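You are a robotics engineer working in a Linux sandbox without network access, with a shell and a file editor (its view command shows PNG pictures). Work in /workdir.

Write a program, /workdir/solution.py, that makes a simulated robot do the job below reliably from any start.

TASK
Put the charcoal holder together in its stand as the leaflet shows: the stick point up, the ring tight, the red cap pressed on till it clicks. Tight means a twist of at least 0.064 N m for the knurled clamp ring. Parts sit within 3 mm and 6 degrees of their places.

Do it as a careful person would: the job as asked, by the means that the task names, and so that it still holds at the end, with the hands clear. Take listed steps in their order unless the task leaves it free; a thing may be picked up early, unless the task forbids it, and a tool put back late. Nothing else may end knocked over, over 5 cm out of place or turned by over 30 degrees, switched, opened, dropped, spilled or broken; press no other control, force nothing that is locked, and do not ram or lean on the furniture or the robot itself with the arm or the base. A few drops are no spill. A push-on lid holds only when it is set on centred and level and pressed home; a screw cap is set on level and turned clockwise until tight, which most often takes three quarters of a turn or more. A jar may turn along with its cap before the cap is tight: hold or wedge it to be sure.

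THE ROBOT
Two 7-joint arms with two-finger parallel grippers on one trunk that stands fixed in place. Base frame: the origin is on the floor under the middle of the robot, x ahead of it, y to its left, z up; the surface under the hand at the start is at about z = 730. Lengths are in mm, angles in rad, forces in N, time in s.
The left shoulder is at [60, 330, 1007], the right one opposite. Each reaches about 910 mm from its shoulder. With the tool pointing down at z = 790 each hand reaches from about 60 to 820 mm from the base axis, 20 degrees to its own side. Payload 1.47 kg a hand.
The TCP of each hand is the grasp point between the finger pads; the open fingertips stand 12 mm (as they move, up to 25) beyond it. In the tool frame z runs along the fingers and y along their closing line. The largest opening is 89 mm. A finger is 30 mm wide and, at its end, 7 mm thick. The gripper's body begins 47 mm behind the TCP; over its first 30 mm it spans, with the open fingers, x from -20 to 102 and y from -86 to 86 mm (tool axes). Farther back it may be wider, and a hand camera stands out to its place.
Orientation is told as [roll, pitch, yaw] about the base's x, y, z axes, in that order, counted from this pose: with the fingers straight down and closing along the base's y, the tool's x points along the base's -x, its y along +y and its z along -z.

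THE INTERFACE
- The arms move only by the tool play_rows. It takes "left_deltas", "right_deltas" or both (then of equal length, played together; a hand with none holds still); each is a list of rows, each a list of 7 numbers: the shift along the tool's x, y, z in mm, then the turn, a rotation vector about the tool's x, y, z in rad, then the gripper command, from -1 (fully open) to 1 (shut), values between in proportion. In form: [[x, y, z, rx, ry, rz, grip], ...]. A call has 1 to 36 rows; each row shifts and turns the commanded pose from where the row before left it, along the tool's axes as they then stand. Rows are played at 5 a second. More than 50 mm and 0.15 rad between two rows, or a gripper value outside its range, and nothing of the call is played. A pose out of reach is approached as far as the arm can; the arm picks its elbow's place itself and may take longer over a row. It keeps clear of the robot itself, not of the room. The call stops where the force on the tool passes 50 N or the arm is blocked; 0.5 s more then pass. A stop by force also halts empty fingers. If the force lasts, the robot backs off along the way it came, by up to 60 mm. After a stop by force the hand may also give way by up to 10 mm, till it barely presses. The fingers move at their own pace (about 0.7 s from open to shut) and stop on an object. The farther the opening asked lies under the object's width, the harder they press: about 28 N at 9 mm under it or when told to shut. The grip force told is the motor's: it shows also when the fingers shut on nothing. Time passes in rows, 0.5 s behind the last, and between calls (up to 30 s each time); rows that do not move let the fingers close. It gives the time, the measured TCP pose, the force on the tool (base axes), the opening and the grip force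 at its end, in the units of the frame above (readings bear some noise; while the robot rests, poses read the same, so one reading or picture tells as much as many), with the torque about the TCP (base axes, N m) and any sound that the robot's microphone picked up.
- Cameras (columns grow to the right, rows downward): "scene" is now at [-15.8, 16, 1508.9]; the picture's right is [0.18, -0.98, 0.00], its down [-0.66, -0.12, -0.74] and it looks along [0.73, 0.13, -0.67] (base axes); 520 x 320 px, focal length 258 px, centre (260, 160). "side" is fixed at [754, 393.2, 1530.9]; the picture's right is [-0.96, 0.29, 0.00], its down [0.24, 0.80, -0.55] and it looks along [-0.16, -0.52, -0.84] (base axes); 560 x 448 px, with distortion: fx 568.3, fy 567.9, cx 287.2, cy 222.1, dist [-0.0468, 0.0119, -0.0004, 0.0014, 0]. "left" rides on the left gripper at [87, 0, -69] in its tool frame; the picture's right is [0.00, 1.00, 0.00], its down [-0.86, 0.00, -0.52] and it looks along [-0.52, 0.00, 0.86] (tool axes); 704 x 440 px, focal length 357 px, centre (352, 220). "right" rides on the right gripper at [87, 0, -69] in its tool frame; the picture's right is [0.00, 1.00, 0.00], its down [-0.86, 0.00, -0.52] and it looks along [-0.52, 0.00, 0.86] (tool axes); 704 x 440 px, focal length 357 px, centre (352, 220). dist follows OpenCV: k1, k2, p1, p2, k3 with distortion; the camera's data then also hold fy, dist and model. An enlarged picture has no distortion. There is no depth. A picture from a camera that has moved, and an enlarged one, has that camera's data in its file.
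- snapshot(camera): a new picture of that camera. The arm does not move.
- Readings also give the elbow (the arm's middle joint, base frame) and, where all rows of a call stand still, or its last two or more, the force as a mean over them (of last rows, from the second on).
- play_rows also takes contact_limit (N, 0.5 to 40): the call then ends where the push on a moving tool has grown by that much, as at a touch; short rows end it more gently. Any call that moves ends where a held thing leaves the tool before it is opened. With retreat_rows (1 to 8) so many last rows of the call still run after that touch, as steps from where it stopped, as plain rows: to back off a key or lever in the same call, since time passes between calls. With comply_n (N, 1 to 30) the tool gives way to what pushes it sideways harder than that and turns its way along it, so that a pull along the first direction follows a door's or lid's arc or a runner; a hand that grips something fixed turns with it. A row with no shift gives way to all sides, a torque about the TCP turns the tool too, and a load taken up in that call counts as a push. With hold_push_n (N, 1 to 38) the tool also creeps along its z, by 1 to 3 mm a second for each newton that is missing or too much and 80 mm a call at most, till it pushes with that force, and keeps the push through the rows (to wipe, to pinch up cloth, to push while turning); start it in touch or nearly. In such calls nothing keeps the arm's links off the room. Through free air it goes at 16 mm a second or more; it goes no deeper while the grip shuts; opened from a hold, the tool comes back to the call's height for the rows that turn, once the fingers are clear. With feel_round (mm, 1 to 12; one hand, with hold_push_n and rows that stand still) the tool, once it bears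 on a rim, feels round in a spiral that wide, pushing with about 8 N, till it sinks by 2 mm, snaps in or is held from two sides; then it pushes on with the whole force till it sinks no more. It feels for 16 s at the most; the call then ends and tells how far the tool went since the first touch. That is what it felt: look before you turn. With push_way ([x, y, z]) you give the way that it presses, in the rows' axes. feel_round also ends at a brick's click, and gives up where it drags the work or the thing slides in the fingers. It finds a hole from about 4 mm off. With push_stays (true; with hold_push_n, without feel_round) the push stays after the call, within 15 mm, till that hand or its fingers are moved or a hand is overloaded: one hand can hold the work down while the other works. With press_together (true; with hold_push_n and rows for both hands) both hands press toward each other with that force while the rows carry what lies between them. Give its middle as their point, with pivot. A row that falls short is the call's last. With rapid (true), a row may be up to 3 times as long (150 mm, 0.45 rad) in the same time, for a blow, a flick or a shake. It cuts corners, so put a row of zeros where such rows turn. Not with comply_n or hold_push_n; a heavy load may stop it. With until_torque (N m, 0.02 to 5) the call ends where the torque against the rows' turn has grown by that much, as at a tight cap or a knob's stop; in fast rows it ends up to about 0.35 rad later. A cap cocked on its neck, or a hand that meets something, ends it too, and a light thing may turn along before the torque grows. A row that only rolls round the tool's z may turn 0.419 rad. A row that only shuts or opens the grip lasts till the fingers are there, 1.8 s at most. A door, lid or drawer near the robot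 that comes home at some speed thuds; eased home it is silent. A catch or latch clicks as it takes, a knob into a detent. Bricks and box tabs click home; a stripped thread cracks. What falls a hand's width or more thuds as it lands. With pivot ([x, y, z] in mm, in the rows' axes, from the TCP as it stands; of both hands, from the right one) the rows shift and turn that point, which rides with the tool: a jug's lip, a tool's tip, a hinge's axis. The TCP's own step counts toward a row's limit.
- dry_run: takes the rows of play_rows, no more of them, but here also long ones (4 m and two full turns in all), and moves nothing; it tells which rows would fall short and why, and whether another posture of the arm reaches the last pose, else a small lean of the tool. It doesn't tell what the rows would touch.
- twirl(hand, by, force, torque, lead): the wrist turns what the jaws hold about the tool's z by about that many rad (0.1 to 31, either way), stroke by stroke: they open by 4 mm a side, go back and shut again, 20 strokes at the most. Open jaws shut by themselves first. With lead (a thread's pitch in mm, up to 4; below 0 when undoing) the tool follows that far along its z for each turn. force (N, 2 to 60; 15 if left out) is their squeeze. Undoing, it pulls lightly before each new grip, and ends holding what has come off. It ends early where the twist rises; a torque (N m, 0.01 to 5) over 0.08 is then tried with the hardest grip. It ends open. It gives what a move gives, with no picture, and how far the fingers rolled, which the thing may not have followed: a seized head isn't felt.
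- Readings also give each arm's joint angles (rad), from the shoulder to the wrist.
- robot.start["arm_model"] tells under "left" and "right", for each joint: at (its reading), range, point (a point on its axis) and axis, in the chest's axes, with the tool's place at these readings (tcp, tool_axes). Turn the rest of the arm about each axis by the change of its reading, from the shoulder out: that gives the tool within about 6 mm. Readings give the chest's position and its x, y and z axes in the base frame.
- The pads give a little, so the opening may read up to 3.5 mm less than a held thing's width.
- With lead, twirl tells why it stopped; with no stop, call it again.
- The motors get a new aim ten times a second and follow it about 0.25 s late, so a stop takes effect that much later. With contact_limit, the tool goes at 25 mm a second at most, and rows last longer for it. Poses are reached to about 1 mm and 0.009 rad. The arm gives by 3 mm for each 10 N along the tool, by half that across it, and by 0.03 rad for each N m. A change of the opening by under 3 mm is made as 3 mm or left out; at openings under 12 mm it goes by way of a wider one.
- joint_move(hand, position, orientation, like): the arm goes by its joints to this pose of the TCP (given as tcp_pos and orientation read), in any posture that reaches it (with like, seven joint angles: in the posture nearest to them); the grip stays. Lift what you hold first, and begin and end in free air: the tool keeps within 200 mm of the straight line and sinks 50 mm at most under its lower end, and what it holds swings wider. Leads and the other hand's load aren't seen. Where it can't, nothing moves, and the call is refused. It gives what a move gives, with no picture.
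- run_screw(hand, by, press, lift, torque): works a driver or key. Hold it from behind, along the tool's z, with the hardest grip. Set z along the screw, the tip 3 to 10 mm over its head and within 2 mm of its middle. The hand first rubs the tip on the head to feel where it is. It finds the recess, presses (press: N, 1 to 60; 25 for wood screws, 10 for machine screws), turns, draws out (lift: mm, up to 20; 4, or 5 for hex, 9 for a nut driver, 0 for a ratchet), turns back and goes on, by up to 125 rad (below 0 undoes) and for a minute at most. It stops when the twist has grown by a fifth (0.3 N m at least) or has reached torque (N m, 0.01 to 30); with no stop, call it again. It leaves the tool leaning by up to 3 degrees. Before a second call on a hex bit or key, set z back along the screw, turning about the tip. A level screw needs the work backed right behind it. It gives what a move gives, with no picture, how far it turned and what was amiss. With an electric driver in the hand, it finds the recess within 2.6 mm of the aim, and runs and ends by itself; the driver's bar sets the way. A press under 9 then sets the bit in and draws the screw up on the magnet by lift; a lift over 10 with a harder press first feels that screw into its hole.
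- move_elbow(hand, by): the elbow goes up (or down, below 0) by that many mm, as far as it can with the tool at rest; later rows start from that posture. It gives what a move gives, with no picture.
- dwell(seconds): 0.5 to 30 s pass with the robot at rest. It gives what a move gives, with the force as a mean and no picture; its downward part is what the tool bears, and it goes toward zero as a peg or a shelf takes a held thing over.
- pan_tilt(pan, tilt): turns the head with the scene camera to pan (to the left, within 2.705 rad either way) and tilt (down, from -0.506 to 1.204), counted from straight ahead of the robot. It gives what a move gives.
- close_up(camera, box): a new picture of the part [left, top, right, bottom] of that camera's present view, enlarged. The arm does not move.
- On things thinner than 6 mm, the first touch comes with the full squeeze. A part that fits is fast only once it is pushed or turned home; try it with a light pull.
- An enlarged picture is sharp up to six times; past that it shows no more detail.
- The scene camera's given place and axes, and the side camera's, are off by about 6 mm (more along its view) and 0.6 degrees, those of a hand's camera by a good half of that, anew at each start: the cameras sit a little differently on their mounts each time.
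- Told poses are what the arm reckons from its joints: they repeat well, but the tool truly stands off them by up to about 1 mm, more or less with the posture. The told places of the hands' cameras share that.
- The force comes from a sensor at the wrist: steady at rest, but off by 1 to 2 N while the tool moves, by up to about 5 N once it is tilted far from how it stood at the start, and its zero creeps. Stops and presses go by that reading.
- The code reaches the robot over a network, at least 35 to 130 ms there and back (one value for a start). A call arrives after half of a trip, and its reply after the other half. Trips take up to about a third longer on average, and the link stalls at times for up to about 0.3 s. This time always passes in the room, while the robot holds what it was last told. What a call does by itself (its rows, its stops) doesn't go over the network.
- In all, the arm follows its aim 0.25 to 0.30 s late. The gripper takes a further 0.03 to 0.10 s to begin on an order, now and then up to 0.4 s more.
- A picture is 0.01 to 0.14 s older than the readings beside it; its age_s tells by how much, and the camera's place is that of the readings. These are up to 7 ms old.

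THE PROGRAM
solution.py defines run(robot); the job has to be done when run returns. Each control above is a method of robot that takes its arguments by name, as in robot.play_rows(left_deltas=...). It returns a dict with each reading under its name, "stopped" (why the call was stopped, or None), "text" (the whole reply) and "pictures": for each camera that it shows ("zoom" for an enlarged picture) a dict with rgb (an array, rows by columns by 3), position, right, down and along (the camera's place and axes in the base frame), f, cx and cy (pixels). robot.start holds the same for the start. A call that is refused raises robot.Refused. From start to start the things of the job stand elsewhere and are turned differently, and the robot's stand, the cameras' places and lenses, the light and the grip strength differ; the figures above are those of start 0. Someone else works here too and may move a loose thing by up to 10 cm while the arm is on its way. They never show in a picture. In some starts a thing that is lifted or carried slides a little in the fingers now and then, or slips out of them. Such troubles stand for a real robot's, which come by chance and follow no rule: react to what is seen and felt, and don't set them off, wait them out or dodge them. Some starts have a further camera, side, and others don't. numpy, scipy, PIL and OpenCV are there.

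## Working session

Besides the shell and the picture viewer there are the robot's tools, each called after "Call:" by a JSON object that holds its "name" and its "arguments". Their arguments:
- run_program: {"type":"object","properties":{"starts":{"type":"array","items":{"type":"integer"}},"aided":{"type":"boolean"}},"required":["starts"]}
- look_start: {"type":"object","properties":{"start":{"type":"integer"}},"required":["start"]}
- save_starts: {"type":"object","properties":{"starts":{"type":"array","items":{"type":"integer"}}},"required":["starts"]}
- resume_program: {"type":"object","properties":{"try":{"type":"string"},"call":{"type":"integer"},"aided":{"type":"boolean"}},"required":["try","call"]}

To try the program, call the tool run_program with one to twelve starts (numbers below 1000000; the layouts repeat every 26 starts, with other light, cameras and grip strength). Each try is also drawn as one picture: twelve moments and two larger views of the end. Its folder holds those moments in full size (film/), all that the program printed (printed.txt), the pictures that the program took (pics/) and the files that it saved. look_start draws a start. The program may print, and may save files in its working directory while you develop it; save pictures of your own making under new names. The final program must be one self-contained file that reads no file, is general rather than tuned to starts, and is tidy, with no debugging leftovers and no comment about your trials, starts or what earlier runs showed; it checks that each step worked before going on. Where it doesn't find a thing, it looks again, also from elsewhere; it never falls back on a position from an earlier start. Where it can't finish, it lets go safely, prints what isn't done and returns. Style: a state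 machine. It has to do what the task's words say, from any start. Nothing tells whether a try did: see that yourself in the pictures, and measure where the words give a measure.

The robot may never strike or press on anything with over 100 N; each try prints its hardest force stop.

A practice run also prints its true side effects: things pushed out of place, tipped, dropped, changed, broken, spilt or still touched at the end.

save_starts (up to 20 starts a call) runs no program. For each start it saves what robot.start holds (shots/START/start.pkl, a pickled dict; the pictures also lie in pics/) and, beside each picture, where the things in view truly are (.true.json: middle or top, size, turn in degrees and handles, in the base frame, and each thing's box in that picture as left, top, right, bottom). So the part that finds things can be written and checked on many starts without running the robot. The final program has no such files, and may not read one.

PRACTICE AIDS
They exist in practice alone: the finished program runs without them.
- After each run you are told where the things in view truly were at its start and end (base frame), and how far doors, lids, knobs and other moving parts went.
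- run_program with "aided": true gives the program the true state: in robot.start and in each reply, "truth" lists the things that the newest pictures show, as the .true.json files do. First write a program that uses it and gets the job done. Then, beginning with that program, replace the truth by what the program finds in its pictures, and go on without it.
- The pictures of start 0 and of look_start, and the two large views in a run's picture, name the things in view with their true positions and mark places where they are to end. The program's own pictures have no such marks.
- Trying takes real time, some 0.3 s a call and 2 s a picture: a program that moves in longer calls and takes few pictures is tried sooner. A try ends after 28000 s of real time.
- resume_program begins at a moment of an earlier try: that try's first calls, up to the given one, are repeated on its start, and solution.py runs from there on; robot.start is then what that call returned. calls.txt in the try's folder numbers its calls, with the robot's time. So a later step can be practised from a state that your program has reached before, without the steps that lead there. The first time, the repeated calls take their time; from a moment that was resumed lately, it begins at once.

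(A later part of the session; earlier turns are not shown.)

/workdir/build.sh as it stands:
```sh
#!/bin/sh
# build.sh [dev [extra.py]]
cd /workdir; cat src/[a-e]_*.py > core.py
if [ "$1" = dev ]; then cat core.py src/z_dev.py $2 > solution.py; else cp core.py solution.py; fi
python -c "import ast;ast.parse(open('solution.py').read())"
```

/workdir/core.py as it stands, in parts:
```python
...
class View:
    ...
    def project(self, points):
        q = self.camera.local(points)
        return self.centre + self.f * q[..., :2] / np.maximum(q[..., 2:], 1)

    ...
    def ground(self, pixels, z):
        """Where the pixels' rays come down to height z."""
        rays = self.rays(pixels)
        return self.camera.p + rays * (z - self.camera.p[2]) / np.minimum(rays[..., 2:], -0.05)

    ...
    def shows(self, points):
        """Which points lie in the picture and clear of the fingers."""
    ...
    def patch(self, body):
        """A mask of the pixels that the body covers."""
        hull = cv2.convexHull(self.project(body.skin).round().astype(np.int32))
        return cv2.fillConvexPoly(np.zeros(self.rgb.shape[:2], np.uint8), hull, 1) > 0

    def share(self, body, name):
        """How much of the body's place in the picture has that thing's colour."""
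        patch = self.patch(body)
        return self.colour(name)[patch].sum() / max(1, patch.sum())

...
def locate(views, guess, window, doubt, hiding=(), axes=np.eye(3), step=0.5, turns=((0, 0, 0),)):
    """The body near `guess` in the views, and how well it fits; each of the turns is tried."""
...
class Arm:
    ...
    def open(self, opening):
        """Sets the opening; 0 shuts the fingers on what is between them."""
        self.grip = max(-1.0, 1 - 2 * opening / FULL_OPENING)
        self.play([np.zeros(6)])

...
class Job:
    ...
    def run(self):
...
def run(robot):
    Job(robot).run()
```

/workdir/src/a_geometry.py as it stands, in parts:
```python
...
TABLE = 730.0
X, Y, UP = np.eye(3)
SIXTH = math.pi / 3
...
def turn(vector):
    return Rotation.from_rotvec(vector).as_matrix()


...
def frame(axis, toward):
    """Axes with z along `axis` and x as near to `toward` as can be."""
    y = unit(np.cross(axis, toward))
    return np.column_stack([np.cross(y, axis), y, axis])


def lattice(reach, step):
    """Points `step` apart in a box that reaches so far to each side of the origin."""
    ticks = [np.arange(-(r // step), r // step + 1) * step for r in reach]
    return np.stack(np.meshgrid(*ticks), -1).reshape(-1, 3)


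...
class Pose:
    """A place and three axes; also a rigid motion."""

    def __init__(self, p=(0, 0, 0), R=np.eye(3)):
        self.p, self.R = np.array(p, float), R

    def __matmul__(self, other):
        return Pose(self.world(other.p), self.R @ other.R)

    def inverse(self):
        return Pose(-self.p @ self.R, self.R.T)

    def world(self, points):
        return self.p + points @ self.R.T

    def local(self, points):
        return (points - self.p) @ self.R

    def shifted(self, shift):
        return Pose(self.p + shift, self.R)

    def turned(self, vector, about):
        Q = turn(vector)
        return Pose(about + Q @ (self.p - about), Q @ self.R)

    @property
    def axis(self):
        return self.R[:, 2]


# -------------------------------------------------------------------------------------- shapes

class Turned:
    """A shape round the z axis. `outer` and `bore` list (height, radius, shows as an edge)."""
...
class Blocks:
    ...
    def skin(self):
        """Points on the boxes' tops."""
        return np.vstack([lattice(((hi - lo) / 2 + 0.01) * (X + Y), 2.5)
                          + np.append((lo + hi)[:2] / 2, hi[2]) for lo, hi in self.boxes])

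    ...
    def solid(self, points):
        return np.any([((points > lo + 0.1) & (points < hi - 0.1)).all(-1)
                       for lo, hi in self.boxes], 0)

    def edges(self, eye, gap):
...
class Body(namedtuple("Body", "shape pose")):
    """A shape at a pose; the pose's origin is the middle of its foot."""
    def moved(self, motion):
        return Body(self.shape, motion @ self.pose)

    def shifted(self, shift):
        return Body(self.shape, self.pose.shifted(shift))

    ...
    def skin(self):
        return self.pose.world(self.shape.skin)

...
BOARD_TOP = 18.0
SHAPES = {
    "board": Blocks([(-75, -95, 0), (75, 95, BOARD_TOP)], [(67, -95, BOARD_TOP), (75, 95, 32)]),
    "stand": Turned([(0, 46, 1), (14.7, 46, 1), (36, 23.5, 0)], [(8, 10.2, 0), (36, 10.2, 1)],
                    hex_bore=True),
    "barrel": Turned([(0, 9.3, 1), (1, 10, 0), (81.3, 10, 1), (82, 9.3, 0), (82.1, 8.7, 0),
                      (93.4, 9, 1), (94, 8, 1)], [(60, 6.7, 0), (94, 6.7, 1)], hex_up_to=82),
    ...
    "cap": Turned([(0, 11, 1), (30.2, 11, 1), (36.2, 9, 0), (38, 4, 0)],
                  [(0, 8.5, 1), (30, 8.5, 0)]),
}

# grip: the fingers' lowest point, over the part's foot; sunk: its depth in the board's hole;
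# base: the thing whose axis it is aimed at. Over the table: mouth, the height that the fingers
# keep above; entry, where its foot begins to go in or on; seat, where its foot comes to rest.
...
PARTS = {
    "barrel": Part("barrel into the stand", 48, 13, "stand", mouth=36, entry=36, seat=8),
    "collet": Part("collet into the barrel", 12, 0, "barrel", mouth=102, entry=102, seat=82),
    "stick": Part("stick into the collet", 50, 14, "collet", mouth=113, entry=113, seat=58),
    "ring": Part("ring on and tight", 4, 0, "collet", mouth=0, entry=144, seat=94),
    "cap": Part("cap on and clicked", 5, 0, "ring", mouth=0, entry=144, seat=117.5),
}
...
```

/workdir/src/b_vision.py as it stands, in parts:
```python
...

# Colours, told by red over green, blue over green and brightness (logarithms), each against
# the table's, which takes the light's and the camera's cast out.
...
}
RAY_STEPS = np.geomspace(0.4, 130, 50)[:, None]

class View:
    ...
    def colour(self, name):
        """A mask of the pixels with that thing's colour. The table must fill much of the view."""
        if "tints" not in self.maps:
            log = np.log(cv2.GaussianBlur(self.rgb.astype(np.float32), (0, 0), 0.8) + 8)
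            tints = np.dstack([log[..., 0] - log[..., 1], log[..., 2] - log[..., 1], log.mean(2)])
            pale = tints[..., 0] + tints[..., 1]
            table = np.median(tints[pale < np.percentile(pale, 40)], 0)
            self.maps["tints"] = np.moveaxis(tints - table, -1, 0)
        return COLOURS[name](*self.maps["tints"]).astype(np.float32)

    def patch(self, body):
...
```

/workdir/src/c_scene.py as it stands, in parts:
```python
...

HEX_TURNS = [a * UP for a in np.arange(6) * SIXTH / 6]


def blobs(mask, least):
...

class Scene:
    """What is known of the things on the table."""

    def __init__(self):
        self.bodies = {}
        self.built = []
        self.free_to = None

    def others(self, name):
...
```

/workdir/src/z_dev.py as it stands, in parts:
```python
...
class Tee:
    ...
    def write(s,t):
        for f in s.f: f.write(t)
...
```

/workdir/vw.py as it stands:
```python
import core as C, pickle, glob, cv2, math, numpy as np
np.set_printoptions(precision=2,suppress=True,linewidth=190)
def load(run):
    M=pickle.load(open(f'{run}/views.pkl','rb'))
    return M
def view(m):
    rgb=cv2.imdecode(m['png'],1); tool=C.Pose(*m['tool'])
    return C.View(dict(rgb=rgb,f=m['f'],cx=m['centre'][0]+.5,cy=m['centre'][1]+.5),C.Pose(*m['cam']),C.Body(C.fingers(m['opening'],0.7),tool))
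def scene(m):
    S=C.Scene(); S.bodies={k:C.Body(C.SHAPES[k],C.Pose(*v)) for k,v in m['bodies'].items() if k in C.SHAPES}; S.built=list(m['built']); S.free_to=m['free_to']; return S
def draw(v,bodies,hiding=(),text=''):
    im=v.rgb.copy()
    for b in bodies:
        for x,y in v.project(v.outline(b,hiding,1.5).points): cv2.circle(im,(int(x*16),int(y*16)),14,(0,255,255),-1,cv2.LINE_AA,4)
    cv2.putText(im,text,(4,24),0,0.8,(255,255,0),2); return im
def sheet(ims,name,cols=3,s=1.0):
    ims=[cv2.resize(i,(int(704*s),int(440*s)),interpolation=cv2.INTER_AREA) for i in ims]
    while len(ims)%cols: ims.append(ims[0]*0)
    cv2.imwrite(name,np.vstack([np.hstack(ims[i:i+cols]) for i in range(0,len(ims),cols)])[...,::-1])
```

View /workdir/o.jpg

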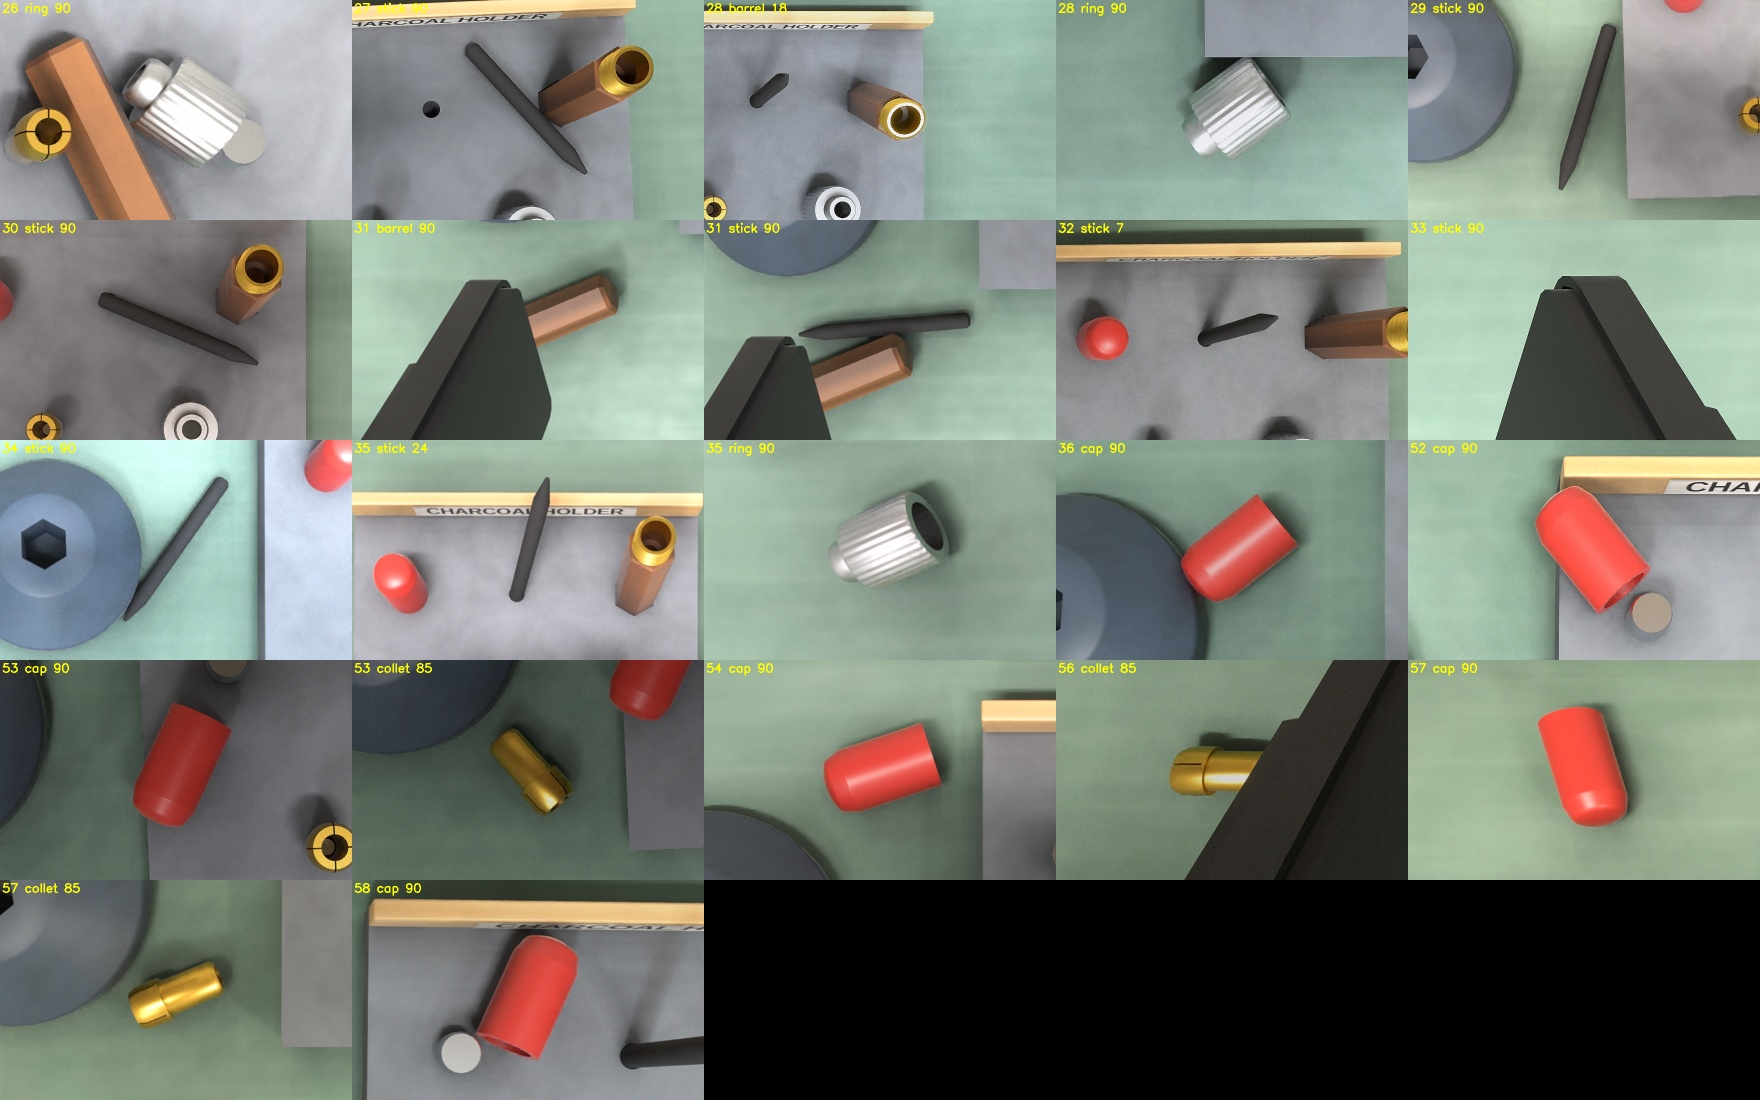

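View /workdir/start0/pics/000_scene.png

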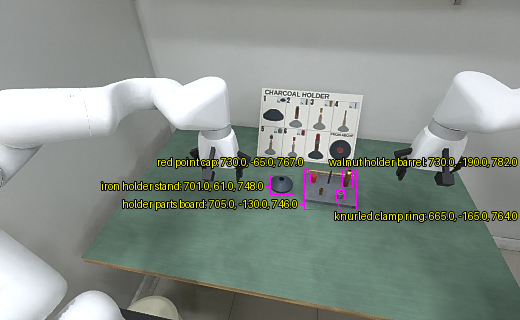

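```bash
cd /workdir && cp -r src tmp/src_v1 && python - <<'E'
import re
s=open('src/a_geometry.py').read()
s=s.replace('''    @property
    def upright(self):
        return self.pose.axis[2] > 0.9
''','''    @property
    def tilt(self):
        return math.acos(min(1, self.pose.axis[2]))

    @property
    def upright(self):
        return self.tilt < 0.7
''')
s=s.replace('''                  [(0, 8.5, 1), (30, 8.5, 0)]),
}
''','''                  [(0, 8.5, 1), (30, 8.5, 0)]),
}
PEGS = {name: Turned([(0, radius, 0), (12, radius, 1)])
        for name, radius in (("collet", 3.5), ("ring", 8), ("cap", 7))}
''')
s=s.replace('"collet", mouth=0, entry=144, seat=94)','"collet", mouth=90, entry=144, seat=94)').replace('"ring", mouth=0, entry=144, seat=117.5)','"ring", mouth=116, entry=144, seat=117.5)')
open('src/a_geometry.py','w').write(s)
s=open('src/c_scene.py').read()
i=s.index('class Scene:')
s=s[:i]+'''class Rest(enum.Enum):
    """How a loose part may rest, from the likeliest way on."""

    IN_PLACE = enum.auto()
    FALLEN = enum.auto()
    LEANING = enum.auto()

    def ways(self, name):
        """The part's axes, its floor's height, and its middle's height over that floor."""
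        shape, sunk = SHAPES[name], PARTS[name].sunk
        leans = np.linspace(0, math.pi / 2, 2 + round(shape.height / 5))[1:-1]
        tilts = {Rest.IN_PLACE: [0], Rest.FALLEN: [0, math.pi / 2], Rest.LEANING: leans}[self]
        for tilt in tilts:
            depth = sunk if tilt < 0.6 and self is not Rest.FALLEN else 0
            height = shape.radius * math.sin(tilt) + shape.height / 2 * math.cos(tilt)
            yaws = np.linspace(0, math.tau, 1 + int(shape.height * math.sin(tilt)), endpoint=False)
            spins = HEX_TURNS[::3 if tilt else 1] if shape.hexagonal else NO_TURN
            for yaw, spin in itertools.product(yaws, spins):
                axes = turn(yaw * UP) @ turn(tilt * Y) @ turn(spin)
                yield axes, TABLE + BOARD_TOP, height - depth
                if self is not Rest.IN_PLACE:
                    yield axes, TABLE, height


class Scene:
    """What is known of the things on the table."""

    def __init__(self):
        self.bodies = {}
        self.built = []
        self.pegs = {}
        self.free_to = None

    def others(self, name):
        return [body for other, body in self.bodies.items() if other != name]

    def holder(self):
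        """The stand and the parts that are in it."""
        return [self.bodies[name] for name in ("stand", *self.built)]

    def move_holder(self, motion):
        for name in ("stand", *self.built):
            self.bodies[name] = self.bodies[name].moved(motion)

    def note_peg(self, name):
        """Keeps in mind where on the board the part stood at first: a peg is under it."""
        if name in PEGS and name not in self.pegs:
            place = self.bodies["board"].pose.inverse() @ self.bodies[name].pose
            self.pegs[name] = Body(PEGS[name], place)

    def top(self, name=None):
        """The height of the tallest thing, that one left out."""
        return max(body.skin[:, 2].max() for body in self.others(name))

    def floor(self, points):
        """The height of the table or the board under the points."""
        local = self.bodies["board"].pose.local(points)
        return TABLE + BOARD_TOP * (abs(local[..., :2]) < SHAPES["board"].boxes[0, 1, :2]).all(-1)

    def seated(self, name):
        """The part as it would sit in the holder."""
        base = self.bodies[PARTS[name].base]
        x, y, _ = base.pose.world(base.shape.height * UP)
        pose = Pose((x, y, TABLE + PARTS[name].seat), self.bodies["stand"].pose.R)
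        return Body(SHAPES[name], pose)

    def obstacles(self, name):
        """Points on everything but that part, with the leaflet as a wall that leans back."""
        wall = lattice((0, 400, 140), 10) + (self.free_to, 0, TABLE + 140)
        wall[:, 0] += 0.25 * (wall[:, 2] - TABLE)
        pegs = [peg.moved(self.bodies["board"].pose) for peg in self.pegs.values()]
        return np.vstack([wall, *(body.skin for body in self.others(name) + pegs)])

    def hunt(self, view, name, rest):
        """Likely poses of the loose part in a view from high up, the best first."""
        shape = SHAPES[name]
        colour = view.colour(name)
        for other in self.bodies.keys() - {name, "board"}:
            colour[view.patch(self.bodies[other])] = 0
        colour = cv2.blur(colour, (5, 5))
        pixels = np.argwhere(colour > 0.3)[:, ::-1]
        pixels = pixels[pixels.sum(1) % 2 == 0]
        spots = view.ground(pixels, TABLE + BOARD_TOP)
        pixels = pixels[view.shows(spots) & (spots[:, 0] < self.free_to + 40)]
        tiles = (pixels // 40) @ (1, 100)
        found = []
        for axes, floor, height in rest.ways(name):
            middles = view.ground(pixels, floor + height)
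            likely = (self.floor(middles) == floor) & (middles[:, 0] < self.free_to)
            for along in (-0.25, 0.25):
                spine = view.project(middles + along * shape.height * axes[:, 2])
                u, v = np.clip(spine.round(), 0, view.size - 1).astype(int).T
                likely &= colour[v, u] > 0.2
            for tile in np.unique(tiles[likely]):
                spots = middles[likely & (tiles == tile)]
                first = spots[len(spots) // 2]
                body = Body(shape, Pose(first - axes @ shape.middle, axes))
                outline = view.outline(body, [self.bodies["board"]], gap=2.5)
                scores = outline.scores(spots - first, 0.9)
                found.append((scores.max(), body.shifted(spots[scores.argmax()] - first)))
        found.sort(key=lambda result: -result[0])
        plain = (body for _, body in found if view.shows(body.skin[::5]).mean() > 0.7)
        fits = [self.refit([view], name, body, 2) for body in itertools.islice(plain, 15)]
        ranked = [(quality * math.sqrt(view.share(body, name)), body) for body, quality in fits]
        return [body for rank, body in sorted(ranked, key=lambda result: -result[0]) if rank > 0.25]

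    def refit(self, views, name, guess, window):
        """The loose part near its supposed pose, and how well it fits."""
        if guess.tilt < 0.03:
            doubt, axes = (3, 3, 1, 0.005, 0.005, 0.1), np.eye(3)
        elif guess.upright:
            doubt, axes = (3, 3, 3, 0.07, 0.07, 0.1), np.eye(3)
        else:
            doubt, axes = (3, 3, 1.5, 0.02, 0.07, 0.1), frame(UP, guess.pose.axis)
        return locate(views, guess, (window, window, 0), doubt, self.others(name), axes)


'''
s=s.replace('HEX_TURNS = [a * UP for a in np.arange(6) * SIXTH / 6]\n','HEX_TURNS = [a * UP for a in np.arange(6) * SIXTH / 6]\nNO_TURN = HEX_TURNS[:1]\n')
open('src/c_scene.py','w').write(s)
E
./build.sh; cat > t17.py <<'E'
from vw import *
import sys,time
from multiprocessing import Pool
def one(a):
    r,k=a; M=load(r); m=M[k]; mc=M[k+1]; name=m['part']; t=m['truth'][name]; S=scene(m); S.bodies.pop(name,None)
    v=view(m); vc=view(mc); out=[]; best=None
    for rest in C.Rest:
        t0=time.time(); G=S.hunt(v,name,rest); d=[np.linalg.norm(g.middle-t['centre']) for g in G]
        near=[g for g,x in zip(G,d) if x<22]; rank=next((i for i,x in enumerate(d) if x<22),None)
        F=[S.refit([vc],name,g,4) for g in near]
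        if F:
            b,q=max(F,key=lambda f:f[1]); out.append(f"{rest.name[:4]} r{rank}/{len(G)} q{q:.2f} e{np.linalg.norm(b.middle-t['centre']):.1f} t{math.degrees(b.tilt):.0f} {time.time()-t0:.0f}s")
            q-=0.08*(rest is C.Rest.LEANING)
            if best is None or q>best[1]: best=(b,q)
        else: out.append(f"{rest.name[:4]} -/{len(G)} {time.time()-t0:.0f}s")
    print(r[-2:],f"{name:6} {t['tilt']:2}",' | '.join(f'{o:34}' for o in out),flush=True)
    if t['tilt']>2 or best is None or np.linalg.norm(best[0].middle-t['centre'])>3: return draw(vc,[best[0]] if best else [],S.others(name),f"{r[-2:]} {name}")
if __name__=='__main__':
    cv2.setNumThreads(1)
    A=[(r,k) for r in sorted(glob.glob(sys.argv[1])) for M in [load(r)] for k,m in enumerate(M[:-1]) if m['state']=='wide' and M[k+1]['state']=='close' and (len(sys.argv)<3 or m['part'] in sys.argv[2:])]
    with Pool(2) as p: I=[i for i in p.map(one,A,1) if i is not None]
    sheet(I,'o.jpg',5,0.5)
E
OMP_NUM_THREADS=1 OPENBLAS_NUM_THREADS=1 timeout 570 python t17.py 'runs/02[34]_*'
```

```text
26 stick   0 IN_P r0/2 q0.82 e2.1 t1 0s         | FALL r0/2 q0.43 e14.6 t0 0s        | LEAN r0/15 q0.88 e3.9 t2 3s       
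26 barrel  0 IN_P r0/13 q0.39 e14.6 t0 1s       | FALL r4/13 q0.62 e1.8 t0 4s        | LEAN r0/12 q0.46 e9.6 t6 56s      
26 ring   90 IN_P r0/1 q0.21 e8.6 t0 1s         | FALL -/15 14s                      | LEAN r2/12 q0.49 e8.4 t69 62s     
27 stick  90 IN_P -/1 0s                        | FALL r0/11 q0.84 e1.2 t87 1s       | LEAN r0/15 q0.82 e3.8 t85 5s      
27 barrel  0 IN_P r0/7 q0.70 e0.6 t0 1s         | FALL r7/11 q0.41 e13.7 t0 5s       | LEAN r0/15 q0.70 e1.0 t0 57s      
27 ring    0 IN_P r0/1 q0.64 e0.8 t0 1s         | FALL r0/12 q0.64 e0.8 t0 12s       | LEAN r0/15 q0.67 e4.1 t3 56s      
28 stick   0 IN_P r0/2 q0.77 e0.6 t0 0s         | FALL r0/4 q0.52 e14.0 t0 0s        | LEAN r0/15 q0.82 e0.8 t1 2s       
28 barrel 18 IN_P -/0 0s                        | FALL -/11 3s                       | LEAN r0/15 q0.68 e1.3 t17 34s     
28 ring   90 IN_P -/1 1s                        | FALL r0/15 q0.60 e1.7 t86 13s      | LEAN -/9 59s                      
29 barrel  0 IN_P r0/4 q0.71 e1.6 t0 1s         | FALL r12/14 q0.34 e14.1 t0 6s      | LEAN r0/13 q0.70 e1.8 t1 67s      
29 stick  90 IN_P -/0 0s                        | FALL r0/14 q0.86 e1.4 t90 1s       | LEAN r0/15 q0.84 e3.2 t86 5s      
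30 barrel  0 IN_P r0/12 q0.71 e1.0 t0 1s        | FALL r5/11 q0.45 e12.3 t0 5s       | LEAN r0/15 q0.53 e6.6 t7 48s      
30 stick  90 IN_P -/2 0s                        | FALL r0/9 q0.86 e1.3 t88 1s        | LEAN r0/15 q0.83 e3.0 t83 7s      
29 ring    0 IN_P r0/1 q0.58 e0.8 t0 1s         | FALL r0/8 q0.58 e0.8 t0 12s        | LEAN r0/15 q0.55 e2.8 t5 53s      
31 barrel 90 IN_P -/0 0s                        | FALL -/7 3s                        | LEAN -/9 40s                      
31 stick  90 IN_P -/0 0s                        | FALL r0/5 q0.76 e2.7 t86 1s        | LEAN r0/12 q0.75 e4.2 t87 7s      
30 ring    0 IN_P r0/1 q0.68 e0.3 t0 1s         | FALL r0/12 q0.68 e0.3 t0 12s       | LEAN r0/15 q0.66 e1.5 t4 55s      
31 ring    0 IN_P r0/1 q0.56 e1.9 t0 1s         | FALL r0/12 q0.56 e1.9 t0 10s       | LEAN r0/15 q0.63 e3.5 t4 49s      
32 stick   7 IN_P -/2 0s                        | FALL -/12 1s                       | LEAN -/9 6s                       
32 barrel  0 IN_P r0/10 q0.72 e0.9 t0 1s        | FALL r3/7 q0.40 e16.7 t0 5s        | LEAN r0/10 q0.73 e2.0 t0 55s      
32 ring    0 IN_P r0/4 q0.57 e0.2 t0 1s         | FALL r0/15 q0.57 e0.2 t0 13s       | LEAN r0/15 q0.46 e1.4 t6 55s      
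33 stick  90 IN_P -/0 0s                        | FALL -/0 0s                        | LEAN -/3 2s                       
33 barrel  0 IN_P r0/9 q0.75 e1.0 t0 1s         | FALL r6/11 q0.34 e16.0 t0 7s       | LEAN r0/13 q0.75 e1.2 t1 74s      
33 ring    0 IN_P r0/2 q0.59 e1.3 t0 1s         | FALL r1/15 q0.59 e1.3 t0 14s       | LEAN r0/15 q0.52 e2.3 t4 61s      
```

```bash
cd /workdir && export OMP_NUM_THREADS=1 OPENBLAS_NUM_THREADS=1; timeout 400 python t17.py 'runs/024_*' ; cp o.jpg o2.jpg; cat > t18.py <<'E'
from vw import *
import cProfile,pstats
ims=[]
for r,name in (('runs/023_start32','stick'),('runs/023_start26','ring')):
    m=[m for m in load(r) if m['state']=='wide' and m['part']==name][0]; v=view(m); S=scene(m); S.bodies.pop(name,None)
    G=S.hunt(v,name,C.Rest.FALLEN); ims.append(draw(v,G[:6]+[b for k,b in S.bodies.items() if k!='board'])); ims.append(np.dstack([v.colour(name)*255]*3).astype(np.uint8))
sheet(ims,'o.jpg',2,1.2)
cProfile.run("S.hunt(v,'ring',C.Rest.FALLEN)",'tmp/p'); pstats.Stats('tmp/p').sort_stats('cumtime').print_stats(14)
E
python t18.py | tail -22 | cut -c1-130
```

```text
36 collet  0 IN_P r0/1 q0.69 e1.0 t0 0s         | FALL r0/1 q0.69 e1.0 t0 0s         | LEAN r0/15 q0.54 e2.2 t8 1s       
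36 cap    90 IN_P -/0 0s                        | FALL r0/15 q0.79 e1.6 t89 1s       | LEAN r0/15 q0.72 e1.5 t90 2s      
37 cap     0 IN_P r0/1 q0.79 e1.6 t0 0s         | FALL r0/2 q0.79 e1.6 t0 0s         | LEAN r0/15 q0.75 e5.1 t5 1s       
38 cap     0 IN_P r0/2 q0.81 e1.8 t0 0s         | FALL r0/3 q0.81 e1.8 t0 0s         | LEAN r0/15 q0.81 e1.6 t1 1s       
37 collet  0 IN_P r0/1 q0.75 e1.7 t0 0s         | FALL r0/1 q0.75 e1.7 t0 0s         | LEAN r0/13 q0.54 e2.9 t5 2s       
38 collet  0 IN_P r0/2 q0.76 e1.5 t0 0s         | FALL r0/4 q0.76 e1.5 t0 0s         | LEAN r0/15 q0.66 e2.1 t5 1s       
52 cap    90 IN_P r0/2 q0.29 e10.4 t0 0s        | FALL r0/13 q0.74 e2.5 t90 1s       | LEAN r0/13 q0.67 e2.9 t76 3s      
52 collet  0 IN_P r0/1 q0.71 e1.4 t0 0s         | FALL r0/2 q0.71 e1.4 t0 0s         | LEAN r0/10 q0.52 e3.4 t8 1s       
53 collet 85 IN_P -/0 0s                        | FALL r0/4 q0.63 e1.1 t91 1s        | LEAN r0/3 q0.44 e7.8 t53 1s       
53 cap    90 IN_P r0/1 q0.24 e11.0 t0 0s        | FALL r0/14 q0.79 e3.2 t89 1s       | LEAN r0/15 q0.74 e1.7 t88 1s      
54 cap    90 IN_P -/0 0s                        | FALL r0/7 q0.82 e1.9 t90 0s        | LEAN r0/15 q0.75 e0.5 t91 1s      
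55 cap     0 IN_P r0/1 q0.82 e1.7 t0 0s         | FALL r0/3 q0.82 e1.7 t0 0s         | LEAN r0/15 q0.82 e2.2 t1 1s       
55 collet  0 IN_P r0/2 q0.73 e1.0 t0 0s         | FALL r0/2 q0.73 e1.0 t0 0s         | LEAN r0/14 q0.61 e1.4 t4 1s       
56 cap     0 IN_P r0/1 q0.86 e1.3 t0 0s         | FALL r0/4 q0.86 e1.3 t0 0s         | LEAN r0/14 q0.58 e5.4 t8 1s       
56 collet 85 IN_P -/0 0s                        | FALL r0/1 q0.36 e10.4 t0 0s        | LEAN r0/7 q0.38 e11.9 t25 1s      
57 cap    90 IN_P -/0 0s                        | FALL r0/14 q0.85 e1.9 t90 1s       | LEAN r0/15 q0.83 e0.8 t89 1s      
57 collet 85 IN_P -/0 0s                        | FALL r0/3 q0.60 e0.8 t77 0s        | LEAN r0/5 q0.55 e2.2 t77 1s       
58 collet  0 IN_P r0/2 q0.74 e0.9 t0 0s         | FALL r0/2 q0.74 e0.9 t0 0s         | LEAN r0/8 q0.49 e5.4 t13 1s       
58 cap    90 IN_P r0/1 q0.28 e9.1 t0 0s         | FALL r0/14 q0.72 e1.0 t89 1s       | LEAN r0/15 q0.70 e1.8 t81 2s      
         2289366 function calls in 11.008 seconds

   Ordered by: cumulative time
   List reduced from 229 to 14 due to restriction <14>

   ncalls  tottime  percall  cumtime  percall filename:lineno(function)
        1    0.000    0.000   11.008   11.008 {built-in method builtins.exec}
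        1    0.001    0.001   11.007   11.007 <string>:1(<module>)
        1    0.148    0.148   11.006   11.006 /workdir/core.py:595(hunt)
     2508    0.348    0.000    7.541    0.003 /workdir/core.py:359(outline)
     7585    0.009    0.000    5.702    0.001 /workdir/core.py:190(solid)
     5032    2.025    0.000    4.844    0.001 /workdir/core.py:168(solid)
     2524    0.411    0.000    4.675    0.002 /workdir/core.py:312(shows)
    78655    2.928    0.000    2.928    0.000 {method 'reduce' of 'numpy.ufunc' objects}
    27802    0.012    0.000    2.795    0.000 {method 'all' of 'numpy.ndarray' objects}
     2508    0.612    0.000    2.638    0.001 /workdir/core.py:383(scores)
     2508    0.173    0.000    1.293    0.001 /workdir/core.py:129(edges)
    10416    0.854    0.000    1.289    0.000 /workdir/core.py:295(project)
    28434    0.919    0.000    0.919    0.000 /workdir/core.py:77(local)
```

View /workdir/o.jpg

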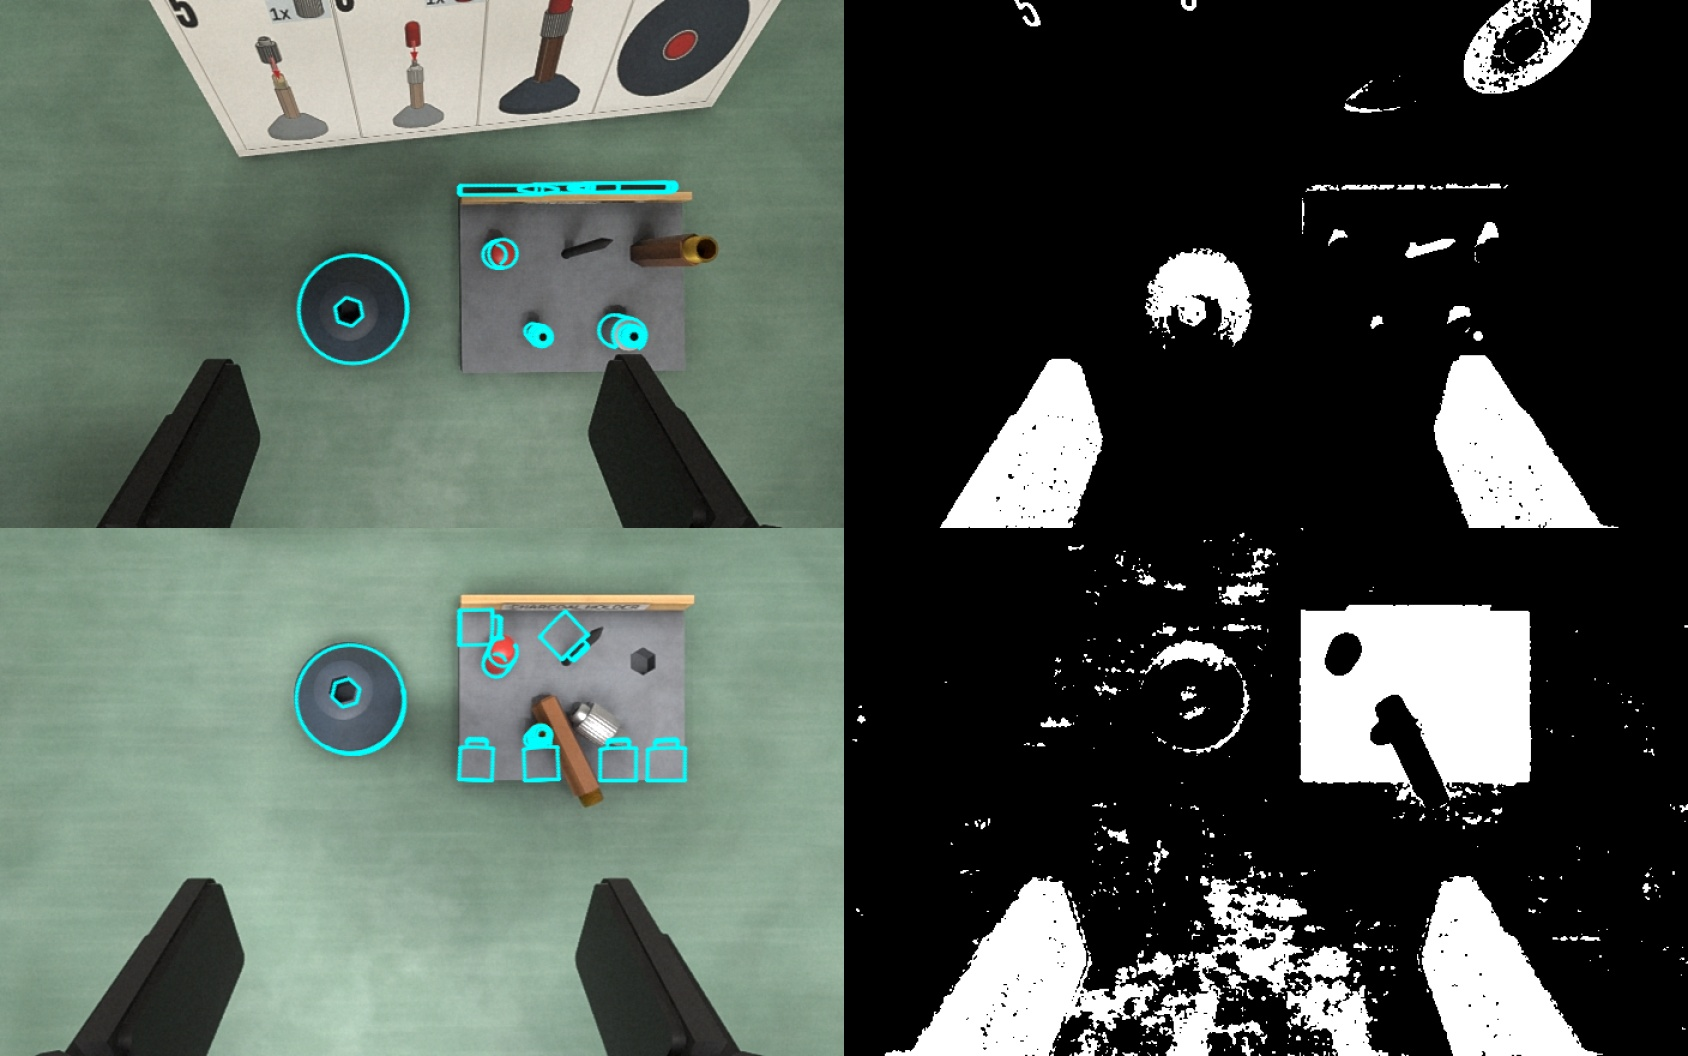

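```bash
cd /workdir && export OMP_NUM_THREADS=1 OPENBLAS_NUM_THREADS=1; cat > t19.py <<'E'
from vw import *
ims=[]
for r in sorted(glob.glob('runs/023_*'))+['runs/022_start6']:
    M=load(r)
    ms=[m for m in M if m['state'] in('wide','survey') and m['part']=='ring' and view(m).f<400][:1]
    for m in ms:
        v=view(m); t=m['truth']['ring']; S=scene(m)
        log=np.log(cv2.GaussianBlur(v.rgb.astype(np.float32),(0,0),0.8)+8).mean(2)
        rough=np.sqrt(np.maximum(0,cv2.blur(log*log,(7,7))-cv2.blur(log,(7,7))**2))
        c=v.project(np.array(t['centre'])); u,w=c.round().astype(int)
        pb=v.project(S.bodies['board'].pose.world(C.lattice((60,80,0),4)+(0,0,18))).round().astype(int); pb=np.clip(pb,0,v.size-1)
        print(r,t['tilt'],np.percentile(rough[w-11:w+12,u-11:u+12],(5,20,50)).round(3).tolist(),np.percentile(rough[pb[:,1],pb[:,0]],(20,50,70)).round(3).tolist())
        x0,y0=max(0,u-88),max(0,w-55)
        ims.append(v.rgb[y0:y0+110,x0:x0+176]); ims.append(np.dstack([(rough>0.035)*v.colour('ring')*255]*3).astype(np.uint8)[y0:y0+110,x0:x0+176])
sheet(ims,'o.jpg',6,0.4)
E
python t19.py
```

```text
runs/023_start26 90 [0.039, 0.062, 0.128] [0.011, 0.023, 0.056]
runs/023_start27 0 [0.129, 0.205, 0.314] [0.012, 0.024, 0.049]
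runs/023_start28 90 [0.065, 0.089, 0.122] [0.012, 0.02, 0.033]
runs/023_start29 0 [0.092, 0.145, 0.221] [0.012, 0.022, 0.035]
runs/023_start30 0 [0.075, 0.119, 0.239] [0.011, 0.023, 0.046]
runs/023_start31 0 [0.086, 0.13, 0.234] [0.008, 0.015, 0.027]
runs/023_start32 0 [0.123, 0.197, 0.283] [0.012, 0.021, 0.052]
runs/023_start33 0 [0.071, 0.114, 0.157] [0.01, 0.02, 0.037]
runs/023_start34 0 [0.047, 0.077, 0.113] [0.01, 0.017, 0.03]
runs/023_start35 90 [0.052, 0.08, 0.12] [0.012, 0.021, 0.037]
runs/022_start6 90 [0.056, 0.084, 0.134] [0.01, 0.018, 0.034]
```

View /workdir/o.jpg

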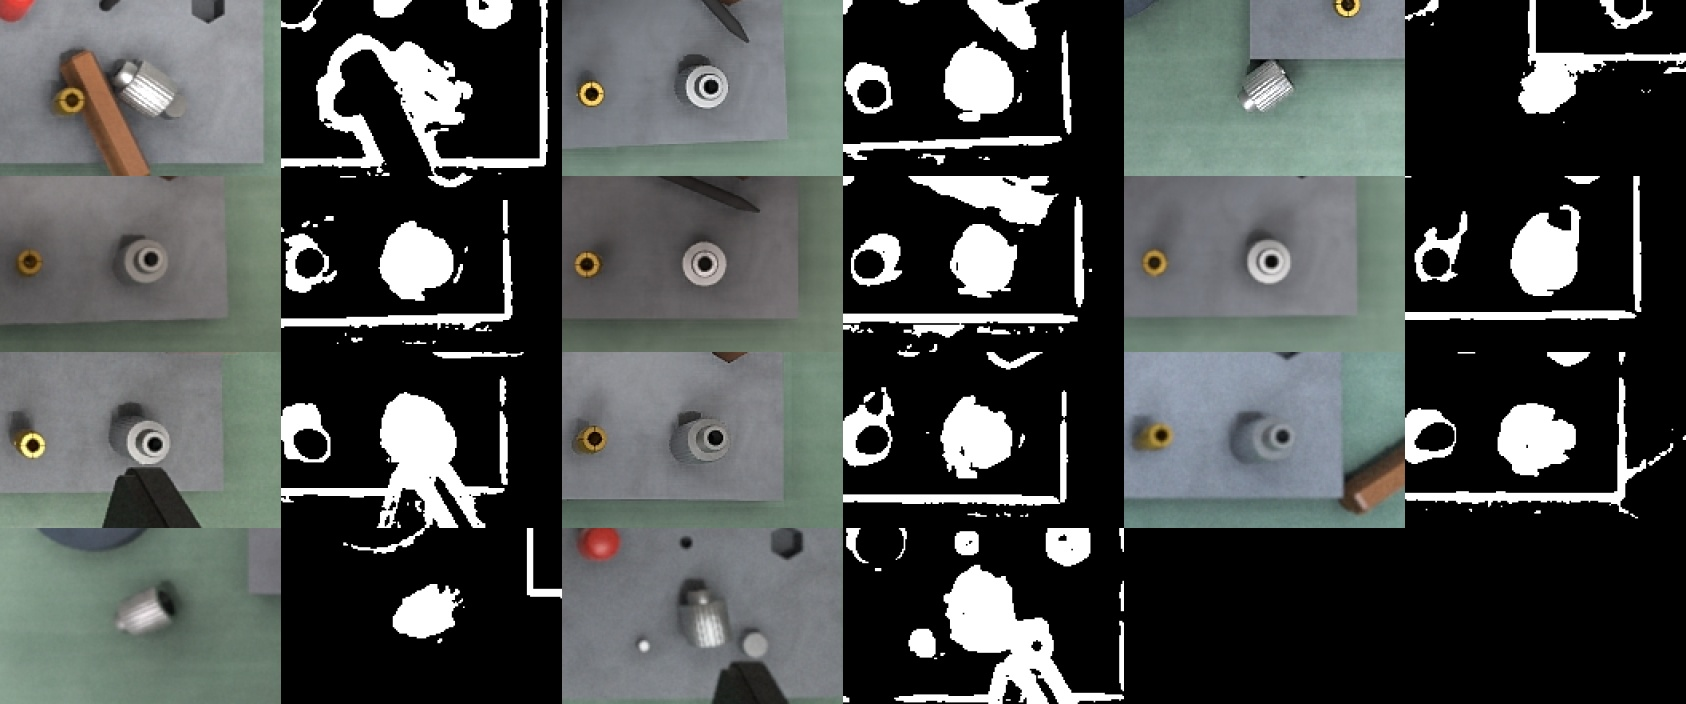

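```bash
cd /workdir && export OMP_NUM_THREADS=1 OPENBLAS_NUM_THREADS=1; python - <<'E'
s=open('src/b_vision.py').read()
i=s.index('# Colours, told'); j=s.index('RAY_STEPS =')
s=s[:i]+'''# A pixel's red over green, blue over green and brightness (logarithms), each against the
# table's, which takes the light's and the camera's cast out; and how rough it is round there.
Tints = namedtuple("Tints", "red blue light rough")
COLOURS = {
    "table": lambda t: (abs(t.red) < 0.08) & (abs(t.blue) < 0.08),
    "board": lambda t: (abs(t.red - 0.16) < 0.07) & (abs(t.blue - 0.15) < 0.06),
    "stand": lambda t: t.blue - t.red > 0.07,
    "barrel": lambda t: (t.red > 0.27) & (t.red < 0.8) & (t.blue < 0.02),
    "collet": lambda t: (t.blue < -0.25) & (t.red < 0.8),
    "stick": lambda t: (t.light < -0.55) & (abs(t.red - 0.15) < 0.12) & (t.blue > -0.05),
    "ring": lambda t: (abs(t.red - 0.15) < 0.12) & (abs(t.blue - 0.1) < 0.1) & (t.rough > 0.04),
    "cap": lambda t: t.red > 0.65,
}
'''+s[j:]
s=s.replace('''            tints = np.dstack([log[..., 0] - log[..., 1], log[..., 2] - log[..., 1], log.mean(2)])
            pale = tints[..., 0] + tints[..., 1]
            table = np.median(tints[pale < np.percentile(pale, 40)], 0)
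            self.maps["tints"] = np.moveaxis(tints - table, -1, 0)
        return COLOURS[name](*self.maps["tints"]).astype(np.float32)
''','''            red, blue, light = log[..., 0] - log[..., 1], log[..., 2] - log[..., 1], log.mean(2)
            table = red + blue < np.percentile(red + blue, 40)
            rough = np.sqrt(abs(cv2.blur(light ** 2, (7, 7)) - cv2.blur(light, (7, 7)) ** 2))
            self.maps["tints"] = Tints(*(tint - np.median(tint[table])
                                         for tint in (red, blue, light)), rough)
        return COLOURS[name](self.maps["tints"]).astype(np.float32)
''')
open('src/b_vision.py','w').write(s)
s=open('src/a_geometry.py').read()
s=s.replace('''        return np.any([((points > lo + 0.1) & (points < hi - 0.1)).all(-1)
                       for lo, hi in self.boxes], 0)
''','''        x, y, z = np.moveaxis(points, -1, 0)
        return np.any([(x > x0) & (x < x1) & (y > y0) & (y < y1) & (z > z0) & (z < z1)
                       for (x0, y0, z0), (x1, y1, z1) in self.boxes + [[0.1], [-0.1]]], 0)
''')
open('src/a_geometry.py','w').write(s)
s=open('src/c_scene.py').read()
s=s.replace('''        found.sort(key=lambda result: -result[0])
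        plain = (body for _, body in found if view.shows(body.skin[::5]).mean() > 0.7)
        fits = [self.refit([view], name, body, 2) for body in itertools.islice(plain, 15)]
''','''        picked = []
        for _, body in sorted(found, key=lambda result: -result[0]):
            alike = sum(np.linalg.norm(other.middle - body.middle) < 25 for other in picked)
            if len(picked) < 36 and alike < 9 and view.shows(body.skin[::5]).mean() > 0.7:
                picked.append(body)
        fits = [self.refit([view], name, body, 2) for body in picked]
''')
open('src/c_scene.py','w').write(s)
E
./build.sh; timeout 570 python t17.py 'runs/023_*' ring stick
```

```text
26 stick   0 IN_P r0/2 q0.82 e2.1 t1 0s         | FALL r0/2 q0.43 e14.6 t0 0s        | LEAN r0/11 q0.88 e3.9 t2 2s       
27 stick  90 IN_P -/1 0s                        | FALL r0/9 q0.84 e1.2 t87 1s        | LEAN r0/31 q0.82 e3.8 t85 3s      
26 ring   90 IN_P r0/1 q0.21 e8.6 t0 1s         | FALL r0/11 q0.48 e1.6 t97 3s       | LEAN r0/8 q0.47 e6.5 t69 13s      
28 stick   0 IN_P r0/2 q0.77 e0.6 t0 0s         | FALL r0/4 q0.52 e14.0 t0 0s        | LEAN r0/20 q0.81 e1.0 t2 2s       
27 ring    0 IN_P r0/1 q0.64 e0.8 t0 1s         | FALL r0/12 q0.64 e0.8 t0 3s        | LEAN r0/9 q0.67 e4.1 t3 14s       
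29 stick  90 IN_P -/0 0s                        | FALL r0/10 q0.86 e1.4 t90 1s       | LEAN r0/26 q0.84 e3.2 t86 4s      
28 ring   90 IN_P -/1 0s                        | FALL r0/10 q0.60 e1.7 t86 3s       | LEAN r0/11 q0.49 e7.9 t82 12s     
30 stick  90 IN_P -/2 0s                        | FALL r0/7 q0.86 e1.3 t88 1s        | LEAN r0/27 q0.83 e3.0 t83 5s      
29 ring    0 IN_P r0/1 q0.58 e0.8 t0 1s         | FALL r0/9 q0.58 e0.8 t0 3s         | LEAN r0/12 q0.55 e2.8 t5 13s      
31 stick  90 IN_P -/0 0s                        | FALL r0/6 q0.76 e2.7 t86 1s        | LEAN r0/21 q0.75 e4.2 t87 5s      
30 ring    0 IN_P r0/1 q0.68 e0.3 t0 1s         | FALL r0/13 q0.68 e0.3 t0 3s        | LEAN r0/13 q0.65 e1.6 t4 15s      
32 stick   7 IN_P -/2 0s                        | FALL -/15 1s                       | LEAN r0/16 q0.85 e3.2 t5 4s       
31 ring    0 IN_P r0/1 q0.56 e1.9 t0 1s         | FALL r0/12 q0.56 e1.9 t0 3s        | LEAN r0/9 q0.63 e3.5 t4 12s       
33 stick  90 IN_P -/0 0s                        | FALL -/0 0s                        | LEAN -/6 1s                       
32 ring    0 IN_P r0/4 q0.57 e0.2 t0 1s         | FALL r0/13 q0.57 e0.2 t0 3s        | LEAN r0/13 q0.46 e1.4 t6 15s      
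33 ring    0 IN_P r0/2 q0.59 e1.3 t0 1s         | FALL r0/12 q0.59 e1.3 t0 3s        | LEAN r0/9 q0.52 e2.3 t4 13s       
34 stick  90 IN_P -/0 0s                        | FALL r0/21 q0.82 e1.6 t90 1s       | LEAN r0/14 q0.77 e3.0 t88 3s      
35 stick  24 IN_P -/0 0s                        | FALL -/9 0s                        | LEAN r0/27 q0.82 e10.1 t20 2s     
34 ring    0 IN_P r0/1 q0.47 e1.0 t0 1s         | FALL r0/5 q0.47 e1.0 t0 3s         | LEAN r0/9 q0.42 e0.9 t4 12s       
35 ring   90 IN_P -/0 0s                        | FALL r1/7 q0.59 e3.1 t89 3s        | LEAN r1/5 q0.28 e11.8 t22 13s     
```

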